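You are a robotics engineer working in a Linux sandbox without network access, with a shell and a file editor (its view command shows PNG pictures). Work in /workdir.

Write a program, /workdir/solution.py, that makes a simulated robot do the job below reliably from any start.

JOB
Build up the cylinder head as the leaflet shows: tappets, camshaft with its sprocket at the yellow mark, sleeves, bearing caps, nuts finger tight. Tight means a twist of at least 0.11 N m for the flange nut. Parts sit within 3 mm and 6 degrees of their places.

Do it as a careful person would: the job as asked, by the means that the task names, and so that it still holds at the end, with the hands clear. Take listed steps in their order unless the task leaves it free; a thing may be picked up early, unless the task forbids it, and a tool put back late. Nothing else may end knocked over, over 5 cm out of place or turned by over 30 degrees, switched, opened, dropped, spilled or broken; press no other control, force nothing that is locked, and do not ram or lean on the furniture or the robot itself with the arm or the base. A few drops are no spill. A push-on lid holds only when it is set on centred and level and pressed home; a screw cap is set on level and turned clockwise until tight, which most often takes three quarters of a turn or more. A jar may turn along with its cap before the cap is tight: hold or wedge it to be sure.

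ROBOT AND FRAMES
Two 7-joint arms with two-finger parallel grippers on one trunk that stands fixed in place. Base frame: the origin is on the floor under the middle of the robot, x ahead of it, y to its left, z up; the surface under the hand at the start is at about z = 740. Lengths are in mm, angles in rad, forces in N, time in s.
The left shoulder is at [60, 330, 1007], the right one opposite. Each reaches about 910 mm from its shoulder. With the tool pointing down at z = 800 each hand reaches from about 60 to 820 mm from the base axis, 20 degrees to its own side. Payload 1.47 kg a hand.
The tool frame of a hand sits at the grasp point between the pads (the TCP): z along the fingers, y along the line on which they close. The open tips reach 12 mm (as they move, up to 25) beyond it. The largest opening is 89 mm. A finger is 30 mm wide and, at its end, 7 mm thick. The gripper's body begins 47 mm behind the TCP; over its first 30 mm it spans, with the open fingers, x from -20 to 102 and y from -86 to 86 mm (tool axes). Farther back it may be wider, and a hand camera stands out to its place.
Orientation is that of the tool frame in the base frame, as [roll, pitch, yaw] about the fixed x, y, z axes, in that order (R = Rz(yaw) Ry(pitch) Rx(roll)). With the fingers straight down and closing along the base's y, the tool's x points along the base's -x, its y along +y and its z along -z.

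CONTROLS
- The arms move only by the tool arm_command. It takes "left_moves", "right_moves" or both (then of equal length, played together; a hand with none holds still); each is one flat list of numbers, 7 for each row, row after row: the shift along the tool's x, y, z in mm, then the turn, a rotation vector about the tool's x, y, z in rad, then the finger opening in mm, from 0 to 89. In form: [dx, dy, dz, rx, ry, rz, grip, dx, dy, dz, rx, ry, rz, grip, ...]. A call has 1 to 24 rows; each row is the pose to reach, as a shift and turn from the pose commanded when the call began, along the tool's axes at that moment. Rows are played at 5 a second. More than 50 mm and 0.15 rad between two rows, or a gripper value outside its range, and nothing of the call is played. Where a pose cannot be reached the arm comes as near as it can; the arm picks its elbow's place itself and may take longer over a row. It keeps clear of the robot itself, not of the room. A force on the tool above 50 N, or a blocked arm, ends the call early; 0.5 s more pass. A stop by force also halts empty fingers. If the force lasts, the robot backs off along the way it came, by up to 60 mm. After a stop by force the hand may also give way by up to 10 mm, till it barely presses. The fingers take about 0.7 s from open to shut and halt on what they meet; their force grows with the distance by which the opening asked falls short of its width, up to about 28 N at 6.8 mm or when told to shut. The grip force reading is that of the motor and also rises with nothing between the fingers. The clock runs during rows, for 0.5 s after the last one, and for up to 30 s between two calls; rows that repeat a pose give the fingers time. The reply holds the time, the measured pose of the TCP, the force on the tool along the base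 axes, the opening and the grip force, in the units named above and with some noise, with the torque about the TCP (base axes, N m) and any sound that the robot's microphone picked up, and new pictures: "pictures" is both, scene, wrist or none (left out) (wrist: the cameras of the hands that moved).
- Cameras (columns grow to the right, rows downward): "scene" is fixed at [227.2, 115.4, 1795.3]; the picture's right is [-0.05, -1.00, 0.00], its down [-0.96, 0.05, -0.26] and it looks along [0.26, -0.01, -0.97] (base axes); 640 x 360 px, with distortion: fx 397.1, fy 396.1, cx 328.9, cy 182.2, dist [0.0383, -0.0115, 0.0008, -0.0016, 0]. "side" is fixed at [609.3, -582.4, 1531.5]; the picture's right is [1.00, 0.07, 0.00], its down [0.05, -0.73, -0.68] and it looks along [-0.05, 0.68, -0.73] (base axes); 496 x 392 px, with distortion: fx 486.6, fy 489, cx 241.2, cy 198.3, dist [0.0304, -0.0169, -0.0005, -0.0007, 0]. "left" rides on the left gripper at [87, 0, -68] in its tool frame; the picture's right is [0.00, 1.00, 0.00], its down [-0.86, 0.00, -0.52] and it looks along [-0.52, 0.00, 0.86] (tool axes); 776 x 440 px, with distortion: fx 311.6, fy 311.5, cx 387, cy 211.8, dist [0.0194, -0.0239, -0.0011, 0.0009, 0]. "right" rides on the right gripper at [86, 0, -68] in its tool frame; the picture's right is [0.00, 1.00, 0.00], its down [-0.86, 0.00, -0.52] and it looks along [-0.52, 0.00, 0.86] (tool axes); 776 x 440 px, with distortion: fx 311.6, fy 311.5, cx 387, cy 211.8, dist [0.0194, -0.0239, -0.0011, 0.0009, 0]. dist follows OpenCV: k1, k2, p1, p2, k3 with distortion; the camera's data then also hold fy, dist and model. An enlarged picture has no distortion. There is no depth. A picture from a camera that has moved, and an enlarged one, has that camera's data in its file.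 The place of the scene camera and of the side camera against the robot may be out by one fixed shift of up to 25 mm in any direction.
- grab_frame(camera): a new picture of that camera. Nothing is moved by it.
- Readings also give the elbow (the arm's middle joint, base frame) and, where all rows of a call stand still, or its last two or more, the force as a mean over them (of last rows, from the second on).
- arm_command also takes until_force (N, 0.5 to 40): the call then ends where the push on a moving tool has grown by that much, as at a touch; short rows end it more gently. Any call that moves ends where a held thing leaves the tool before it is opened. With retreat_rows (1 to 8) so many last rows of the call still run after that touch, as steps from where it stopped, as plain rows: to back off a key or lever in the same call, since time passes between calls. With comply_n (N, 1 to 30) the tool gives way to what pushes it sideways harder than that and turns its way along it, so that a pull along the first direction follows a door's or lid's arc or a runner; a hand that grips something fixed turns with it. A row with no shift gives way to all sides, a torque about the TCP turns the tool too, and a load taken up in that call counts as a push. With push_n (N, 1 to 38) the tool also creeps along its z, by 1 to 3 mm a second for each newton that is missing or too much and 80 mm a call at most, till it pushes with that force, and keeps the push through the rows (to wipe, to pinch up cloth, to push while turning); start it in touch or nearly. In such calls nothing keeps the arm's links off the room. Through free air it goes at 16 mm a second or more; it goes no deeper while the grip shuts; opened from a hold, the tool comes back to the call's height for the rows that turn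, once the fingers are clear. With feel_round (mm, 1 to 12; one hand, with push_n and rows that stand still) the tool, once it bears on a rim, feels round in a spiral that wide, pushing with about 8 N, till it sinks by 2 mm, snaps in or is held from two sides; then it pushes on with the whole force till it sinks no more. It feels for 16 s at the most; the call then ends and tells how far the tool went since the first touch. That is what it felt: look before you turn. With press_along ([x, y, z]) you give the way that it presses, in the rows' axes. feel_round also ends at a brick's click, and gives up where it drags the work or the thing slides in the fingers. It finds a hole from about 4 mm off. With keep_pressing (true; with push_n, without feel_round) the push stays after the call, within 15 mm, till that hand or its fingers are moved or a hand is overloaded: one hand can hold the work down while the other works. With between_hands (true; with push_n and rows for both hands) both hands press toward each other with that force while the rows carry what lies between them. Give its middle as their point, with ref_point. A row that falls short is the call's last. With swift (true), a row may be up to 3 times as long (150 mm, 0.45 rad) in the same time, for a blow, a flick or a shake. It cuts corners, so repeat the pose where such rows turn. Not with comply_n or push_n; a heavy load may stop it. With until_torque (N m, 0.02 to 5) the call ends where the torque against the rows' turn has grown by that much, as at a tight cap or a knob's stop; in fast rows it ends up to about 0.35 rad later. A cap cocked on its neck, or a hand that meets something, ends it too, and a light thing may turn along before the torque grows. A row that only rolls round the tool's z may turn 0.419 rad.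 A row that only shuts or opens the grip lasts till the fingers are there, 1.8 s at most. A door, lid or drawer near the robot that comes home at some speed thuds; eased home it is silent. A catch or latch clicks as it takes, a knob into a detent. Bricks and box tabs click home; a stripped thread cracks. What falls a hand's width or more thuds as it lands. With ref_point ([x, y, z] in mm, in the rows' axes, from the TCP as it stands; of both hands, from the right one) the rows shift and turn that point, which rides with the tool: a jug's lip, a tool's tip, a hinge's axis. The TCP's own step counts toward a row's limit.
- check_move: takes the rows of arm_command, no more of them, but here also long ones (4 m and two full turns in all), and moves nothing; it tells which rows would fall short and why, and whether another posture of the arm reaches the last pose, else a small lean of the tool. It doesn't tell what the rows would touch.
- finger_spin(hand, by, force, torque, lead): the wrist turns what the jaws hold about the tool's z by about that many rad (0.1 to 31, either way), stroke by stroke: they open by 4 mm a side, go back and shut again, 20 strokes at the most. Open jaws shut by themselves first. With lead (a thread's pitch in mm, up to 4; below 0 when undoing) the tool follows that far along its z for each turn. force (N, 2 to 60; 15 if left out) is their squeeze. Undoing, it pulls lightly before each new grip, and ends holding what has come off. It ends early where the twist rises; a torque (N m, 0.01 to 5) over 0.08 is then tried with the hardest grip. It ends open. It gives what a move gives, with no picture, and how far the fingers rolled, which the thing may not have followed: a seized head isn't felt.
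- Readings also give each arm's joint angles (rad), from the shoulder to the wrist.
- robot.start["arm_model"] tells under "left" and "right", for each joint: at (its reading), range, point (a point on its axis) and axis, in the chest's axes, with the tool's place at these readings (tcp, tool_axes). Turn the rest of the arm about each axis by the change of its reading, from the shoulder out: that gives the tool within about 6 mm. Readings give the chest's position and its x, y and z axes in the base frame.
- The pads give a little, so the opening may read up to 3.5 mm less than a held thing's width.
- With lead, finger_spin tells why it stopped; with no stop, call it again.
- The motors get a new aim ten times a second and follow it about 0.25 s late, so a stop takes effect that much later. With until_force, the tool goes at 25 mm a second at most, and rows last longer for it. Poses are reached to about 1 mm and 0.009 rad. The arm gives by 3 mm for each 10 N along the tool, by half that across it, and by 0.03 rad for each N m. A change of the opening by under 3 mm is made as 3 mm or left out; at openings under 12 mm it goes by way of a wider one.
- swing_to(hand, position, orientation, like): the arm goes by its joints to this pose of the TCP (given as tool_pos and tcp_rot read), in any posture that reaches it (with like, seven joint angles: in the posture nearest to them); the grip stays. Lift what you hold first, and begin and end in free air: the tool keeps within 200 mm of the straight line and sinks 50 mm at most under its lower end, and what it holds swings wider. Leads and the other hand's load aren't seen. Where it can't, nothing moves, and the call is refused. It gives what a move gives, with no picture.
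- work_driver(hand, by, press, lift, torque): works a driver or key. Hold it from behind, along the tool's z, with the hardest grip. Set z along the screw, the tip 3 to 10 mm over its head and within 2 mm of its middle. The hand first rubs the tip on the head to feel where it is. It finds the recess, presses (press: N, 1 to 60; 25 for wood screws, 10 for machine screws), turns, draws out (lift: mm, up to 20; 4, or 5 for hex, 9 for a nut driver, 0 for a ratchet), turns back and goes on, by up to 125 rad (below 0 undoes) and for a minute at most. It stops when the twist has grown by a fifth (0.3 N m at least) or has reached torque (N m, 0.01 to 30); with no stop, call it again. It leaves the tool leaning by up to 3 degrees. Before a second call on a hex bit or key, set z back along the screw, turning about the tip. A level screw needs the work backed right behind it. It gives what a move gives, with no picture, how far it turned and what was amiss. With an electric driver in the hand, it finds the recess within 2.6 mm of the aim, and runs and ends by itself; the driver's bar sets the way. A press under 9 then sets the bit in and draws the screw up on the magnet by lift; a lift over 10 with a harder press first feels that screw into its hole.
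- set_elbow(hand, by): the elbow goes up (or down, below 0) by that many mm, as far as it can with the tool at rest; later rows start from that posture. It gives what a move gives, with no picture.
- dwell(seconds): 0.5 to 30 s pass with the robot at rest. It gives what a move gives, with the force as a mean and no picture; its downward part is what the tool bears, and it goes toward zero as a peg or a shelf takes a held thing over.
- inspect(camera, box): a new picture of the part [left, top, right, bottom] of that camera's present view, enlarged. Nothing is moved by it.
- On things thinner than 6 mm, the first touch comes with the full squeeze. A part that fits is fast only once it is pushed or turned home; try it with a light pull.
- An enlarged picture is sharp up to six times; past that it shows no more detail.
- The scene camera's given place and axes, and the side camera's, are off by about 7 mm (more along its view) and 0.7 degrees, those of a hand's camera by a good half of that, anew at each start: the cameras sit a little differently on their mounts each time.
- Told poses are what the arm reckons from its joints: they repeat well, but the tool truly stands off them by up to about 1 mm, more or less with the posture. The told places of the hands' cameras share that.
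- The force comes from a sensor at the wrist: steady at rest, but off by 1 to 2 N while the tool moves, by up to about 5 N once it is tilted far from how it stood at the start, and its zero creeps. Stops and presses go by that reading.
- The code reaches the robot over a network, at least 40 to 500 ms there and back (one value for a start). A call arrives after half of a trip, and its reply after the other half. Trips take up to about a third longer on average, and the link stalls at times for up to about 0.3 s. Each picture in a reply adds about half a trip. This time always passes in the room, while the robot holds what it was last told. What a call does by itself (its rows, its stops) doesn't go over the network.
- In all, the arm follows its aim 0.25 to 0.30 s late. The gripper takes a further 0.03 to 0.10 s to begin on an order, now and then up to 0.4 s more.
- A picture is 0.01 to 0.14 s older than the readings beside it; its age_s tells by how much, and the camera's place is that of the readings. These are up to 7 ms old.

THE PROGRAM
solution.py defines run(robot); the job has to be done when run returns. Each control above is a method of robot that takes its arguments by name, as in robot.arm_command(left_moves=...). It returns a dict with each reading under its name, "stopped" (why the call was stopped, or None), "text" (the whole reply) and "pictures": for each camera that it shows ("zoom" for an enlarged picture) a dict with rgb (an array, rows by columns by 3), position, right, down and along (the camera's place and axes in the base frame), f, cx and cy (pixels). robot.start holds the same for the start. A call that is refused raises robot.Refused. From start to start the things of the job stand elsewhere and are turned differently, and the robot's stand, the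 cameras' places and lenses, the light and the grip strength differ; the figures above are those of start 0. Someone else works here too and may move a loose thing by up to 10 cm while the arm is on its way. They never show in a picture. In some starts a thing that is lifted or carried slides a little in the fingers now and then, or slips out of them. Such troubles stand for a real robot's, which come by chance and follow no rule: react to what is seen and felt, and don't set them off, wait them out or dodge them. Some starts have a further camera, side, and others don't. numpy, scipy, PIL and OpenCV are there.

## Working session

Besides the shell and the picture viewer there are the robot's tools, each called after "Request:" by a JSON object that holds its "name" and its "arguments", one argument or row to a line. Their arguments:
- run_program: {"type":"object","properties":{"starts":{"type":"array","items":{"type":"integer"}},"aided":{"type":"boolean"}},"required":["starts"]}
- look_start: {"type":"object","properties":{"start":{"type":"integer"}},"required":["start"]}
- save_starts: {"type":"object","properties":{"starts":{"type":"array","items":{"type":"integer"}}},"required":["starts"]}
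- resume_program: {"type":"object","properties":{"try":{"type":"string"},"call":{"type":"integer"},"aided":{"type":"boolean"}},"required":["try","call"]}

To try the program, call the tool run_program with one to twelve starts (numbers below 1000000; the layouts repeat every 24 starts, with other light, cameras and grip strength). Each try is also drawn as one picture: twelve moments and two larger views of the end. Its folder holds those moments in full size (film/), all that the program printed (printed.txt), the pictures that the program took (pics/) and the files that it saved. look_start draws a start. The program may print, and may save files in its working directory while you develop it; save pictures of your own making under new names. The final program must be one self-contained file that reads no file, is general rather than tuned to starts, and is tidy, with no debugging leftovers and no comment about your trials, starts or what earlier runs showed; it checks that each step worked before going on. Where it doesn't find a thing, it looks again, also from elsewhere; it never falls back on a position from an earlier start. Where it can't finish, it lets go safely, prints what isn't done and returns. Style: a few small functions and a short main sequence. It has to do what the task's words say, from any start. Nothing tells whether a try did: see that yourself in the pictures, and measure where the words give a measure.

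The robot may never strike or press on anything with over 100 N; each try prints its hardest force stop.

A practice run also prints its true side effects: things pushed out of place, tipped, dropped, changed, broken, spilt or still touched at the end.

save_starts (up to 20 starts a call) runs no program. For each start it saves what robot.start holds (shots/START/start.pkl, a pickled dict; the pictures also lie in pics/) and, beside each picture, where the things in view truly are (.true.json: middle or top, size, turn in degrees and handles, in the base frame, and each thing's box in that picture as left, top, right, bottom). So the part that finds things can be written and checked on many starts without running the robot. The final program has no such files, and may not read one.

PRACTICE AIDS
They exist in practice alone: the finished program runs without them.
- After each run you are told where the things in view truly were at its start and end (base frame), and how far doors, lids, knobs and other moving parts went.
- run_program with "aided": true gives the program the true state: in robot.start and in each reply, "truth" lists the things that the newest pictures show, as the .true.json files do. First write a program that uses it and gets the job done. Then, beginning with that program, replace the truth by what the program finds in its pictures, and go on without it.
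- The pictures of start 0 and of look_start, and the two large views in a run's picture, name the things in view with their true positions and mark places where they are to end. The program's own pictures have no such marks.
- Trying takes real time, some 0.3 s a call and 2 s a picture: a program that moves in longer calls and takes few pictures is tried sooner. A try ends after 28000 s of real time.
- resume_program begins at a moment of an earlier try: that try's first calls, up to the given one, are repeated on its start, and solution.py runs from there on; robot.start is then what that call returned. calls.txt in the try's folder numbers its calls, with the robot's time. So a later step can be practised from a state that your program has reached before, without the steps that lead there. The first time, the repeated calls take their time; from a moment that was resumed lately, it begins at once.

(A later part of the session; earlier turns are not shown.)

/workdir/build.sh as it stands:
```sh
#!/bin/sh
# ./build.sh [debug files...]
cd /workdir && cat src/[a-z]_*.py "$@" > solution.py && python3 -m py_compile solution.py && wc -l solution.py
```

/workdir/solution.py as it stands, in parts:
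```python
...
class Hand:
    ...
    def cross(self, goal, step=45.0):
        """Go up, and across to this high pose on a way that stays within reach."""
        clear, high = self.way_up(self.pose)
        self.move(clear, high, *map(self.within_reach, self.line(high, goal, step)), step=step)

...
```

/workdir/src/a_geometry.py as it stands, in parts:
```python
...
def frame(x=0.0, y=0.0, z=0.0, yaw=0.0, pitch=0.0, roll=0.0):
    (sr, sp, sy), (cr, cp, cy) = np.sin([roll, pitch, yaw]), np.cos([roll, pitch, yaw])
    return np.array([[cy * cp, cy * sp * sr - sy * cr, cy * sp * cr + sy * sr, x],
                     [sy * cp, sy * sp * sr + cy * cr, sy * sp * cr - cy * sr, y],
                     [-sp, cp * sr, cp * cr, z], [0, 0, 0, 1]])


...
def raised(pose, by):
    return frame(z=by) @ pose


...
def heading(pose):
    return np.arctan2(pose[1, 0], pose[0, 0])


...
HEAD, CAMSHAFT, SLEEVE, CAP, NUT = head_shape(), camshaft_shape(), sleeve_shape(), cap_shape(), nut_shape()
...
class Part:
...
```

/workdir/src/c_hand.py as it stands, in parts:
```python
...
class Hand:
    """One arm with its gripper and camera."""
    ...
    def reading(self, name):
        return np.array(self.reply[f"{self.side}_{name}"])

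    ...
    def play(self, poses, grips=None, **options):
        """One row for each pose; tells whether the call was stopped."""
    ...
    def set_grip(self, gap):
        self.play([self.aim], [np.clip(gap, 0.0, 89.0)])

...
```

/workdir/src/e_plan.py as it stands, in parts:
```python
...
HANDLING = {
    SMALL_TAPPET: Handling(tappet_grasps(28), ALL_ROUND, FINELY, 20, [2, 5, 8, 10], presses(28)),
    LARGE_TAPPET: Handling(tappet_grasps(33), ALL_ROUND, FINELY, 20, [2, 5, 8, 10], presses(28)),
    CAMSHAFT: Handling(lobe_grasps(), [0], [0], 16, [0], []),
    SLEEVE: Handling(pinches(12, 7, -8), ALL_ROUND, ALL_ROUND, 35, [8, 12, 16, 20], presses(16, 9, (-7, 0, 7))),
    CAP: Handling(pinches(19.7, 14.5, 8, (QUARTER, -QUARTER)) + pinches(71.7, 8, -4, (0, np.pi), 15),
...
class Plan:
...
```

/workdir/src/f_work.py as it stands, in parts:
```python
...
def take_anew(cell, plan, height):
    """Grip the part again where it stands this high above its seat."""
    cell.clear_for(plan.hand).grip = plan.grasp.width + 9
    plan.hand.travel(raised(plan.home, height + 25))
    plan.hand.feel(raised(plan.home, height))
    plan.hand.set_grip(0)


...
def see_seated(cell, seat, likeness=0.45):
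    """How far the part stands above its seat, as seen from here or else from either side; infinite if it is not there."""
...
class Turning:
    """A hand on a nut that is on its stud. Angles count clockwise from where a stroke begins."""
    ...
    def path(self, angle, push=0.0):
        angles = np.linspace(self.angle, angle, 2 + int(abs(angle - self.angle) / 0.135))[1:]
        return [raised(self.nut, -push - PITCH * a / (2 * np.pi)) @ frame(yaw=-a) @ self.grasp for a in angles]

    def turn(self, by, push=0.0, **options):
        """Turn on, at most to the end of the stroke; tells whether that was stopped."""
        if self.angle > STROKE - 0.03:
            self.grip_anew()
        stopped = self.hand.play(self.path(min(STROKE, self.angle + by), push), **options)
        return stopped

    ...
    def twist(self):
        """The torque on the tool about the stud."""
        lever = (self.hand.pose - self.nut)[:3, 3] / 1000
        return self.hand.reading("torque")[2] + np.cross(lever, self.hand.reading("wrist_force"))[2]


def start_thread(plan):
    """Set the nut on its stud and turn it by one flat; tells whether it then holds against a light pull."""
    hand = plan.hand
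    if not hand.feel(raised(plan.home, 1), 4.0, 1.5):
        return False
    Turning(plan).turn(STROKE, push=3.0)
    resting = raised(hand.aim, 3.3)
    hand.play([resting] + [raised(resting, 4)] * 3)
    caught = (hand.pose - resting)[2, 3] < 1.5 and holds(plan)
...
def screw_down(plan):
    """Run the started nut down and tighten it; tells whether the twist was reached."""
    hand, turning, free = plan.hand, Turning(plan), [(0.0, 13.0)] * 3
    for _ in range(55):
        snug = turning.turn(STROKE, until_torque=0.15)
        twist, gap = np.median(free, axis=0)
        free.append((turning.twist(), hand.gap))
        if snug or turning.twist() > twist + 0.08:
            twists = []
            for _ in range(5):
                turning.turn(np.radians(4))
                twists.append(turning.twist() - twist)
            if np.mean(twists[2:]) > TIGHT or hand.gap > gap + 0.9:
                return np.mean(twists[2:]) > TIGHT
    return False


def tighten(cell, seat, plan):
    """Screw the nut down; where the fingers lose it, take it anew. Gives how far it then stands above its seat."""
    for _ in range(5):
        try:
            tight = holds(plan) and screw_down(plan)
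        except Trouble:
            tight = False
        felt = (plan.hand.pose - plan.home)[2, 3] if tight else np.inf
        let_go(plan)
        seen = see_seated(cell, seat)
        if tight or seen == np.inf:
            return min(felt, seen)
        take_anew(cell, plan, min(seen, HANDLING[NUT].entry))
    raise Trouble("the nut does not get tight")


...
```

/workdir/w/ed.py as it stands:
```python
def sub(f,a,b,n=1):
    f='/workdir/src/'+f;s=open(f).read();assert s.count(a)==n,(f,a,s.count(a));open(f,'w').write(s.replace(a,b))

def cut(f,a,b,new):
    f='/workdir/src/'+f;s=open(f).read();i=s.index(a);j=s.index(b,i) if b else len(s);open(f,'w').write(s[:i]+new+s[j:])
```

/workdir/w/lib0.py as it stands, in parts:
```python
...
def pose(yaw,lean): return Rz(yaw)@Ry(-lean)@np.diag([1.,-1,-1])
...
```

View /tmp/n48.png

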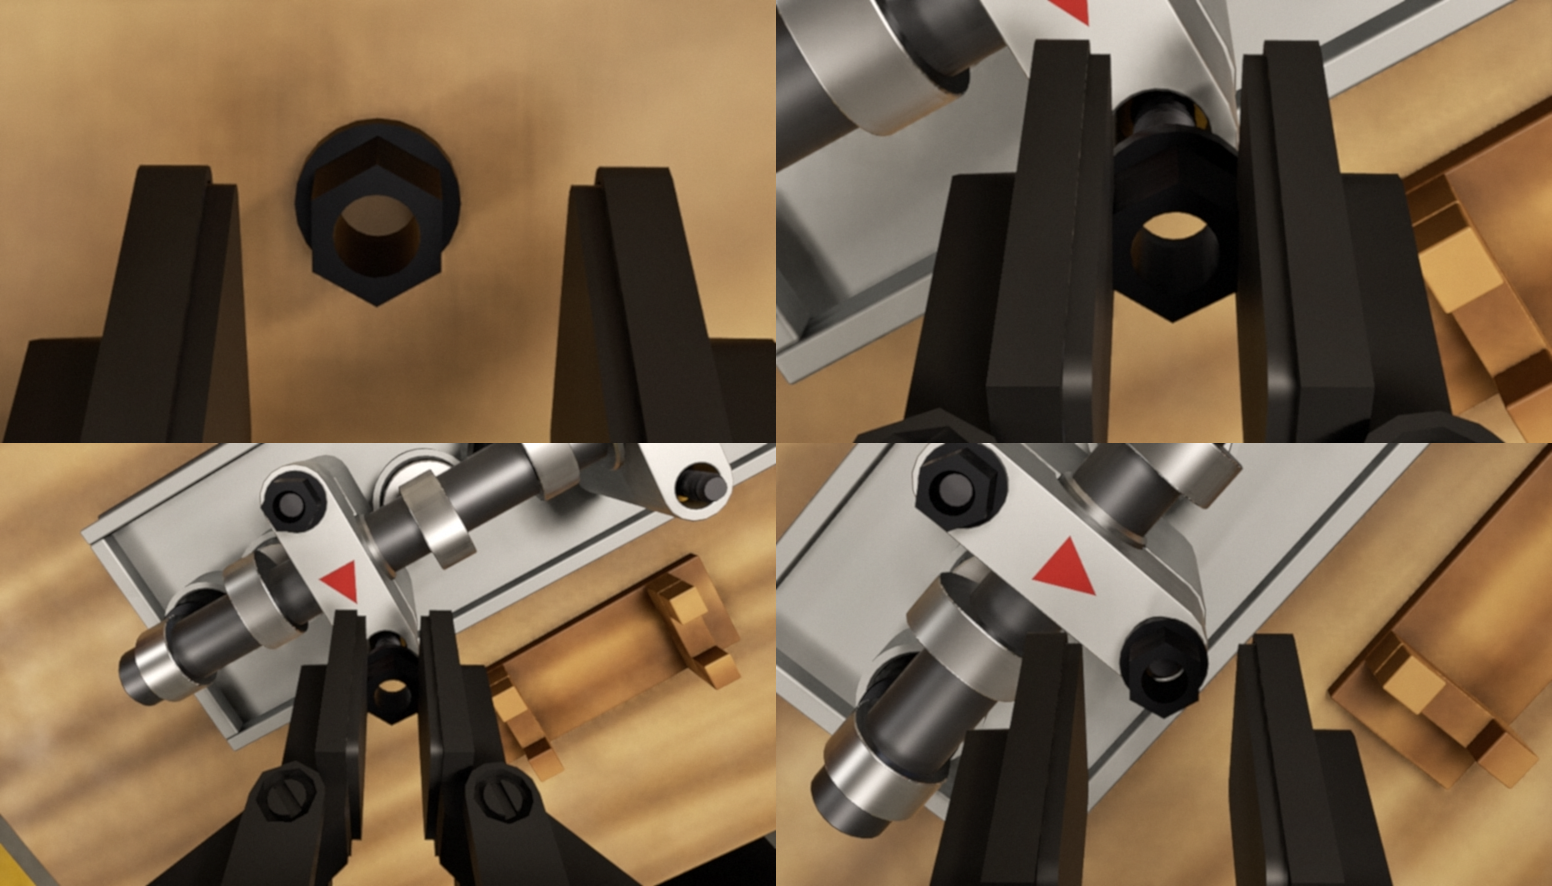

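```bash
cd /workdir && cat > w/x_jam.py <<'E'

def run(robot):
    np.set_printoptions(precision=2,suppress=True,linewidth=190)
    print(robot.start['text'][:900])
    st=dict(robot.start)
    st['pictures']={'left':robot.grab_frame(camera='left')['pictures']['left']}
    st.setdefault('chest position',[0,0,1006.9])
    class R:
        start=st;Refused=robot.Refused
        def __getattr__(s,n):return getattr(robot,n)
    hand=Hand(R(),'left');hand.grip=0.
    g=max(HANDLING[NUT].grasps,key=lambda g:(hand.pose@inv(g.pose))[2,2])
    nut=hand.pose@inv(g.pose);print('nut',nut[:3,3],nut[:3,2],'tool',hand.pose[:3,2])
    nut=frame(*nut[:3,3],heading(nut))
    plan=Plan(hand,Part(NUT,nut),g,nut,nut,0,inv(hand.pose)@nut,raised(hand.pose,-7.5))
    t=Turning(plan)
    def show(w):print(w,'a %.1f'%np.degrees(t.angle),(hand.pose@inv(t.grasp))[:3,3],'tw %.2f'%t.twist(),hand.reading('wrist_force'),hand.reading('torque'),hand.gap,hand.reply['stopped'],'SOUND' if 'sound' in hand.reply['text'] else '',[(x.get('centre'),x.get('turn'),x.get('tilt')) for x in hand.reply.get('truth',[]) if 'nut' in x['name'] and x['centre'][2]>880])
    show('start')
    hand.set_grip(22);show('open')
    print([x for x in robot.grab_frame(camera='left').get('truth',[]) if 'nut' in x['name']])
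    hand.set_grip(0);show('shut')
    for k in range(8):
        t.turn(np.radians(4));show('on')
    hand.set_grip(22);show('open')
    print([x for x in robot.grab_frame(camera='left').get('truth',[]) if 'nut' in x['name']])
    hand.set_grip(0);show('shut')
    for k in range(12):
        hand.play(t.path(t.angle-np.radians(6)));show('back')
    print([x for x in robot.grab_frame(camera='left').get('truth',[]) if 'nut' in x['name']])
E
./build.sh w/x_jam.py
```

```text
1653 solution.py
```

Request:
{"name": "resume_program", "arguments": {
  "try": "045_start48",
  "call": 679,
  "aided": true
}}

```text
start 48: the program ran to its end; ended at 1570 s after 28 calls; force stops 0; side effects: cam nut3 is still touched; picture: runs/046_start48/film.png
truly, at the start (base frame, mm): small tappet middle [468.0, 260.0, 754.0], turned 34.0 degrees; large tappet middle [439.0, 50.0, 754.0], turned 5.0 degrees; large tappet middle [467.0, -10.0, 754.0], turned -71.0 degrees; small tappet middle [419.0, 204.0, 754.0], turned -128.0 degrees; small tappet middle [472.0, 105.0, 754.0], turned -176.0 degrees; large tappet middle [500.0, -145.0, 754.0], turned -95.0 degrees; camshaft middle [544.0, 51.0, 774.0], turned -87.0 degrees; dowel sleeve middle [457.0, 325.0, 748.0], turned -48.0 degrees; bearing cap middle [615.0, 351.0, 750.0], turned -121.0 degrees; dowel sleeve middle [555.0, 277.0, 748.0], turned 46.0 degrees; bearing cap middle [747.0, 364.0, 750.0], turned 74.0 degrees; flange nut middle [615.0, -173.0, 746.0], turned 3.0 degrees; flange nut middle [611.0, -133.0, 746.0], turned -50.0 degrees; flange nut middle [670.0, -209.0, 746.0], turned -29.0 degrees; flange nut middle [590.0, -211.0, 746.0], turned 65.0 degrees; camshaft rest middle [542.0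, 67.0, 757.0], turned -87.0 degrees
truly, at the end (base frame, mm): small tappet middle [680.0, 9.0, 815.0], turned 77.0 degrees; large tappet middle [675.0, 170.0, 815.0], turned -45.0 degrees; large tappet middle [676.0, 108.0, 815.0], turned -119.0 degrees; small tappet middle [674.0, 209.0, 815.0], turned -177.0 degrees; small tappet middle [678.0, 71.0, 815.0], turned 47.0 degrees; large tappet middle [680.0, -29.0, 815.0], turned -166.0 degrees; camshaft middle [678.0, 73.0, 850.0], turned -88.0 degrees; dowel sleeve middle [653.0, 39.0, 853.0], turned 35.0 degrees; bearing cap middle [676.0, 140.0, 860.0], turned -89.0 degrees; dowel sleeve middle [650.0, 139.0, 853.0], turned 52.0 degrees; bearing cap middle [679.0, 40.0, 861.0], turned -89.0 degrees; flange nut middle [705.0, 40.0, 877.0], turned -29.0 degrees; flange nut middle [702.0, 140.0, 877.0], turned -27.0 degrees; flange nut middle [670.0, -209.0, 746.0], turned -29.0 degrees; flange nut middle [650.0, 139.0, 884.0], turned -38.0 degrees; camshaft rest middle [542.0, 67.0, 757.0], turned -87.0 degrees
71.0, 882.0]}, {'name': 'flange nut', 'centre': [670.0, -209.0, 746.0], 'size': [18.0, 18.0, 12.0], 'yaw': -29.0, 'tilt': 0, 'foot_top_z': [740.0, 751.0]}, {'name': 'flange nut', 'centre': [650.0, 139.0, 884.0], 'size': [18.0, 18.0, 12.0], 'yaw': -110.0, 'tilt': 0, 'foot_top_z': [878.0, 889.0]}]
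shut a 32.0 [650.9  139.45 877.53] tw 0.09 [-1.6 -1.2  1.4] [ 0.24 -0.23  0.09] 12.9 None  [([650.0, 139.0, 884.0], None, 0)]
back a 26.0 [651.18 139.55 877.53] tw 0.10 [-5.5 -1.3  2.3] [ 0.25 -0.18  0.1 ] 12.9 None  [([650.0, 139.0, 884.0], None, 0)]
back a 20.0 [651.42 139.59 877.52] tw 0.09 [-4.7 -3.1  2.3] [ 0.27 -0.21  0.09] 12.9 None  [([650.0, 139.0, 884.0], None, 0)]
back a 14.0 [651.76 139.47 877.63] tw 0.10 [-5.9 -1.7  2. ] [ 0.27 -0.21  0.1 ] 12.9 None  [([650.0, 139.0, 884.0], None, 0)]
back a 8.0 [651.94 139.57 877.63] tw 0.09 [-5.  -2.2  1.5] [ 0.21 -0.17  0.09] 12.9 None  [([650.0, 139.0, 884.0], None, 0)]
back a 2.0 [652.23 139.68 877.63] tw 0.11 [-4.4 -3.1  2. ] [ 0.27 -0.17  0.11] 12.9 None  [([650.0, 139.0, 884.0], None, 0)]
back a -4.0 [652.2  139.95 877.83] tw 0.11 [-3.8 -3.2  1.6] [ 0.26 -0.17  0.11] 12.9 None  [([650.0, 139.0, 884.0], None, 0)]
back a -10.0 [652.35 140.13 877.82] tw 0.11 [-4.  -3.1  1.7] [ 0.23 -0.02  0.11] 12.9 None  [([650.0, 139.0, 884.0], None, 0)]
back a -16.0 [652.46 140.27 877.92] tw 0.09 [-5.  -2.9  1.4] [ 0.24 -0.15  0.09] 12.9 None  [([650.0, 139.0, 884.0], None, 0)]
back a -22.0 [652.6  140.35 877.93] tw 0.10 [-2.3 -2.6  1.5] [ 0.21 -0.17  0.1 ] 12.9 None  [([650.0, 139.0, 884.0], None, 0)]
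back a -28.0 [652.68 140.5  877.93] tw 0.08 [-1.7 -1.4  1.3] [ 0.2  -0.19  0.08] 12.9 None  [([650.0, 139.0, 884.0], None, 0)]
back a -34.0 [652.78 140.74 878.03] tw 0.11 [-1.9 -0.6  1.4] [ 0.13 -0.19  0.11] 12.9 None  [([650.0, 139.0, 884.0], None, 0)]
back a -40.0 [652.96 141.03 877.83] tw 0.06 [-1.9 -0.6  1.4] [ 0.18 -0.18  0.06] 12.9 None  [([650.0, 139.0, 884.0], None, 0)]
[{'name': 'flange nut', 'centre': [705.0, 40.0, 877.0], 'size': [18.0, 18.0, 12.0], 'yaw': -29.0, 'tilt': 0, 'foot_top_z': [871.0, 882.0]}, {'name': 'flange nut', 'centre': [702.0, 140.0, 877.0], 'size': [18.0, 18.0, 12.0], 'yaw': -27.0, 'tilt': 0, 'foot_top_z': [871.0, 882.0]}, {'name': 'flange nut', 'centre': [670.0, -209.0, 746.0], 'size': [18.0, 18.0, 12.0], 'yaw': -29.0, 'tilt': 0, 'foot_top_z': [740.0, 751.0]}, {'name': 'flange nut', 'centre': [650.0, 139.0, 884.0], 'size': [18.0, 18.0, 12.0], 'yaw': -38.0, 'tilt': 0, 'foot_top_z': [878.0, 890.0]}]
```

```bash
cd /workdir && cut -c1-220 runs/046_start48/printed.txt | head -50
```

```text
time_s: 1545.0
left_tool_pos: [652.4, 139.3, 910.6]
left_tcp_rot: [-3.138, -0.358, -0.829]
left_wrist_force: [-4.8, -3.4, 1.1]
left_torque: [0.24, -0.16, 0.13]
left_finger_gap: 12.9
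left_finger_force: 27.8
left_joint angles: [-0.517, 0.545, 0.895, 1.827, -0.363, 0.668, -0.339]
left_elbow: [237.1, 383.2, 1241.0]
right_tool_pos: [300.3, -400.1, 1120.4]
right_tcp_rot: [-3.141, -0.002, -0.002]
right_wrist_force: [0.3, 0.5, 0.5]
right_torque: [-0.12, 0.07, -0.01]
right_finger_gap: 19.7
right_finger_force: 0.1
right_joint angles: [-0.278, -0.745, -0.005, 2.224, -0.002, 1.662, -0.278]
right_elbow: [-93.8, -286.1, 1258.0]
left joints allow a turn about the tool's z of: [3.142, -3.84]
chest position: [-0.0, -0.2, 1006.9]
chest axes: [[1.0, 0.0, 0.0001], [0.0, 1.0, 0.0], [-0.0001, 0.0, 1.0]]
nut [652.17 139.72 877.73] [-0.01  0.    1.  ] tool [ 0.24 -0.26 -0.94]
start a 0.0 [652.17 139.72 877.73] tw 0.13 [-4.8 -3.4  1.1] [ 0.24 -0.16  0.13] 12.9 None  [([650.0, 139.0, 884.0], None, 0)]
open a 0.0 [653.47 140.82 877.73] tw 0.11 [-1.6 -1.2  1.4] [ 0.23 -0.17  0.11] 22.4 None  [([650.0, 139.0, 884.0], None, 0)]
[{'name': 'flange nut', 'centre': [705.0, 40.0, 877.0], 'size': [18.0, 18.0, 12.0], 'yaw': -29.0, 'tilt': 0, 'foot_top_z': [871.0, 882.0]}, {'name': 'flange nut', 'centre': [702.0, 140.0, 877.0], 'size': [18.0, 18.0, 12.
shut a 0.0 [652.   139.95 877.63] tw 0.09 [-4.  -2.2  1.5] [ 0.2  -0.11  0.09] 12.9 None  [([650.0, 139.0, 884.0], None, 0)]
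on a 4.0 [651.9  139.76 877.63] tw 0.12 [-4.9 -2.   2.3] [ 0.27 -0.18  0.12] 12.9 None  [([650.0, 139.0, 884.0], None, 0)]
on a 8.0 [651.75 139.72 877.53] tw 0.12 [-4.2 -2.3  2. ] [0.27 0.02 0.12] 12.9 None  [([650.0, 139.0, 884.0], None, 0)]
on a 12.0 [651.61 139.63 877.53] tw 0.12 [-4.2 -2.6  1.4] [ 0.24 -0.22  0.12] 12.9 None  [([650.0, 139.0, 884.0], None, 0)]
on a 16.0 [651.42 139.21 877.52] tw 0.10 [-4.1 -2.9  2. ] [ 0.25 -0.01  0.1 ] 12.9 None  [([650.0, 139.0, 884.0], None, 0)]
on a 20.0 [651.24 139.24 877.53] tw 0.11 [-5.1 -2.5  2. ] [ 0.29 -0.2   0.11] 12.9 None  [([650.0, 139.0, 884.0], None, 0)]
on a 24.0 [651.15 139.21 877.53] tw 0.12 [-7.4 -1.6  2.5] [ 0.23 -0.12  0.13] 12.9 None  [([650.0, 139.0, 884.0], None, 0)]
on a 28.0 [650.85 139.11 877.53] tw 0.11 [-7.4 -1.7  3.1] [0.27 0.03 0.12] 12.9 None  [([650.0, 139.0, 884.0], None, 0)]
on a 32.0 [650.99 139.52 877.43] tw 0.11 [-6.6 -2.   2.5] [ 0.26 -0.03  0.11] 12.9 None  [([650.0, 139.0, 884.0], None, 0)]
open a 32.0 [650.99 139.52 877.43] tw 0.09 [-1.6 -1.4  1.4] [ 0.27 -0.2   0.09] 22.4 None  [([650.0, 139.0, 884.0], None, 0)]
[{'name': 'flange nut', 'centre': [705.0, 40.0, 877.0], 'size': [18.0, 18.0, 12.0], 'yaw': -29.0, 'tilt': 0, 'foot_top_z': [871.0, 882.0]}, {'name': 'flange nut', 'centre': [702.0, 140.0, 877.0], 'size': [18.0, 18.0, 12.
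shut a 32.0 [650.9  139.45 877.53] tw 0.09 [-1.6 -1.2  1.4] [ 0.24 -0.23  0.09] 12.9 None  [([650.0, 139.0, 884.0], None, 0)]
back a 26.0 [651.18 139.55 877.53] tw 0.10 [-5.5 -1.3  2.3] [ 0.25 -0.18  0.1 ] 12.9 None  [([650.0, 139.0, 884.0], None, 0)]
back a 20.0 [651.42 139.59 877.52] tw 0.09 [-4.7 -3.1  2.3] [ 0.27 -0.21  0.09] 12.9 None  [([650.0, 139.0, 884.0], None, 0)]
back a 14.0 [651.76 139.47 877.63] tw 0.10 [-5.9 -1.7  2. ] [ 0.27 -0.21  0.1 ] 12.9 None  [([650.0, 139.0, 884.0], None, 0)]
back a 8.0 [651.94 139.57 877.63] tw 0.09 [-5.  -2.2  1.5] [ 0.21 -0.17  0.09] 12.9 None  [([650.0, 139.0, 884.0], None, 0)]
back a 2.0 [652.23 139.68 877.63] tw 0.11 [-4.4 -3.1  2. ] [ 0.27 -0.17  0.11] 12.9 None  [([650.0, 139.0, 884.0], None, 0)]
back a -4.0 [652.2  139.95 877.83] tw 0.11 [-3.8 -3.2  1.6] [ 0.26 -0.17  0.11] 12.9 None  [([650.0, 139.0, 884.0], None, 0)]
back a -10.0 [652.35 140.13 877.82] tw 0.11 [-4.  -3.1  1.7] [ 0.23 -0.02  0.11] 12.9 None  [([650.0, 139.0, 884.0], None, 0)]
back a -16.0 [652.46 140.27 877.92] tw 0.09 [-5.  -2.9  1.4] [ 0.24 -0.15  0.09] 12.9 None  [([650.0, 139.0, 884.0], None, 0)]
back a -22.0 [652.6  140.35 877.93] tw 0.10 [-2.3 -2.6  1.5] [ 0.21 -0.17  0.1 ] 12.9 None  [([650.0, 139.0, 884.0], None, 0)]
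back a -28.0 [652.68 140.5  877.93] tw 0.08 [-1.7 -1.4  1.3] [ 0.2  -0.19  0.08] 12.9 None  [([650.0, 139.0, 884.0], None, 0)]
back a -34.0 [652.78 140.74 878.03] tw 0.11 [-1.9 -0.6  1.4] [ 0.13 -0.19  0.11] 12.9 None  [([650.0, 139.0, 884.0], None, 0)]
back a -40.0 [652.96 141.03 877.83] tw 0.06 [-1.9 -0.6  1.4] [ 0.18 -0.18  0.06] 12.9 None  [([650.0, 139.0, 884.0], None, 0)]
[{'name': 'flange nut', 'centre': [705.0, 40.0, 877.0], 'size': [18.0, 18.0, 12.0], 'yaw': -29.0, 'tilt': 0, 'foot_top_z': [871.0, 882.0]}, {'name': 'flange nut', 'centre': [702.0, 140.0, 877.0], 'size': [18.0, 18.0, 12.
```

```bash
cd /workdir && python3 - <<'E'
exec(open('/workdir/w/ed.py').read())
sub('f_work.py','''        return self.hand.reading("torque")[2] + np.cross(lever, self.hand.reading("wrist_force"))[2]
''','''        return self.hand.reading("torque")[2] + np.cross(lever, self.hand.reading("wrist_force"))[2]

    def idle_twist(self):
        """What the twist reads with the fingers off the nut, since the sensor's zero creeps."""
        readings = []
        for _ in range(3):
            self.hand.set_grip(22)
            readings.append(self.twist())
        self.hand.set_grip(0)
        return np.mean(readings)
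''',1)
sub('f_work.py','''    hand, turning, free = plan.hand, Turning(plan), [(0.0, 13.0)] * 3
''','''    hand, turning = plan.hand, Turning(plan)
    free = [(turning.idle_twist(), 13.0)] * 3
''',1)
sub('f_work.py','''        if tight or seen == np.inf:
            return min(felt, seen)
''','''        if seen == np.inf or tight and min(felt, seen) < 3:
            return min(felt, seen)
''',1)
sub('f_work.py','"""Screw the nut down; where the fingers lose it, take it anew. Gives how far it then stands above its seat."""','"""Screw the nut down, taking it anew until it is tight and home. Gives how far it then stands above its seat."""',1)
E
./build.sh && cp solution.py bak/solution_047.py && diff bak/solution_045.py solution.py
```

```text
1634 solution.py
1491a1492,1500
>     def idle_twist(self):
>         """What the twist reads with the fingers off the nut, since the sensor's zero creeps."""
>         readings = []
>         for _ in range(3):
>             self.hand.set_grip(22)
>             readings.append(self.twist())
>         self.hand.set_grip(0)
>         return np.mean(readings)
> 
1509c1518,1519
<     hand, turning, free = plan.hand, Turning(plan), [(0.0, 13.0)] * 3
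---
>     hand, turning = plan.hand, Turning(plan)
>     free = [(turning.idle_twist(), 13.0)] * 3
1525c1535
<     """Screw the nut down; where the fingers lose it, take it anew. Gives how far it then stands above its seat."""
---
>     """Screw the nut down, taking it anew until it is tight and home. Gives how far it then stands above its seat."""
1534c1544
<         if tight or seen == np.inf:
---
>         if seen == np.inf or tight and min(felt, seen) < 3:
```

```bash
cd /workdir && python3 - <<'E'
exec(open('/workdir/w/ed.py').read())
sub('f_work.py','''        seen = see_seated(cell, seat)
        if seen == np.inf or tight and min(felt, seen) < 3:
            return min(felt, seen)
        take_anew(cell, plan, min(seen, HANDLING[NUT].entry))
''','''        height = min(felt, see_seated(cell, seat))
        if height == np.inf or tight and height < 3:
            return height
        take_anew(cell, plan, min(height, HANDLING[NUT].entry))
''',1)
E
./build.sh && cp solution.py bak/solution_047.py
```

```text
1634 solution.py
```

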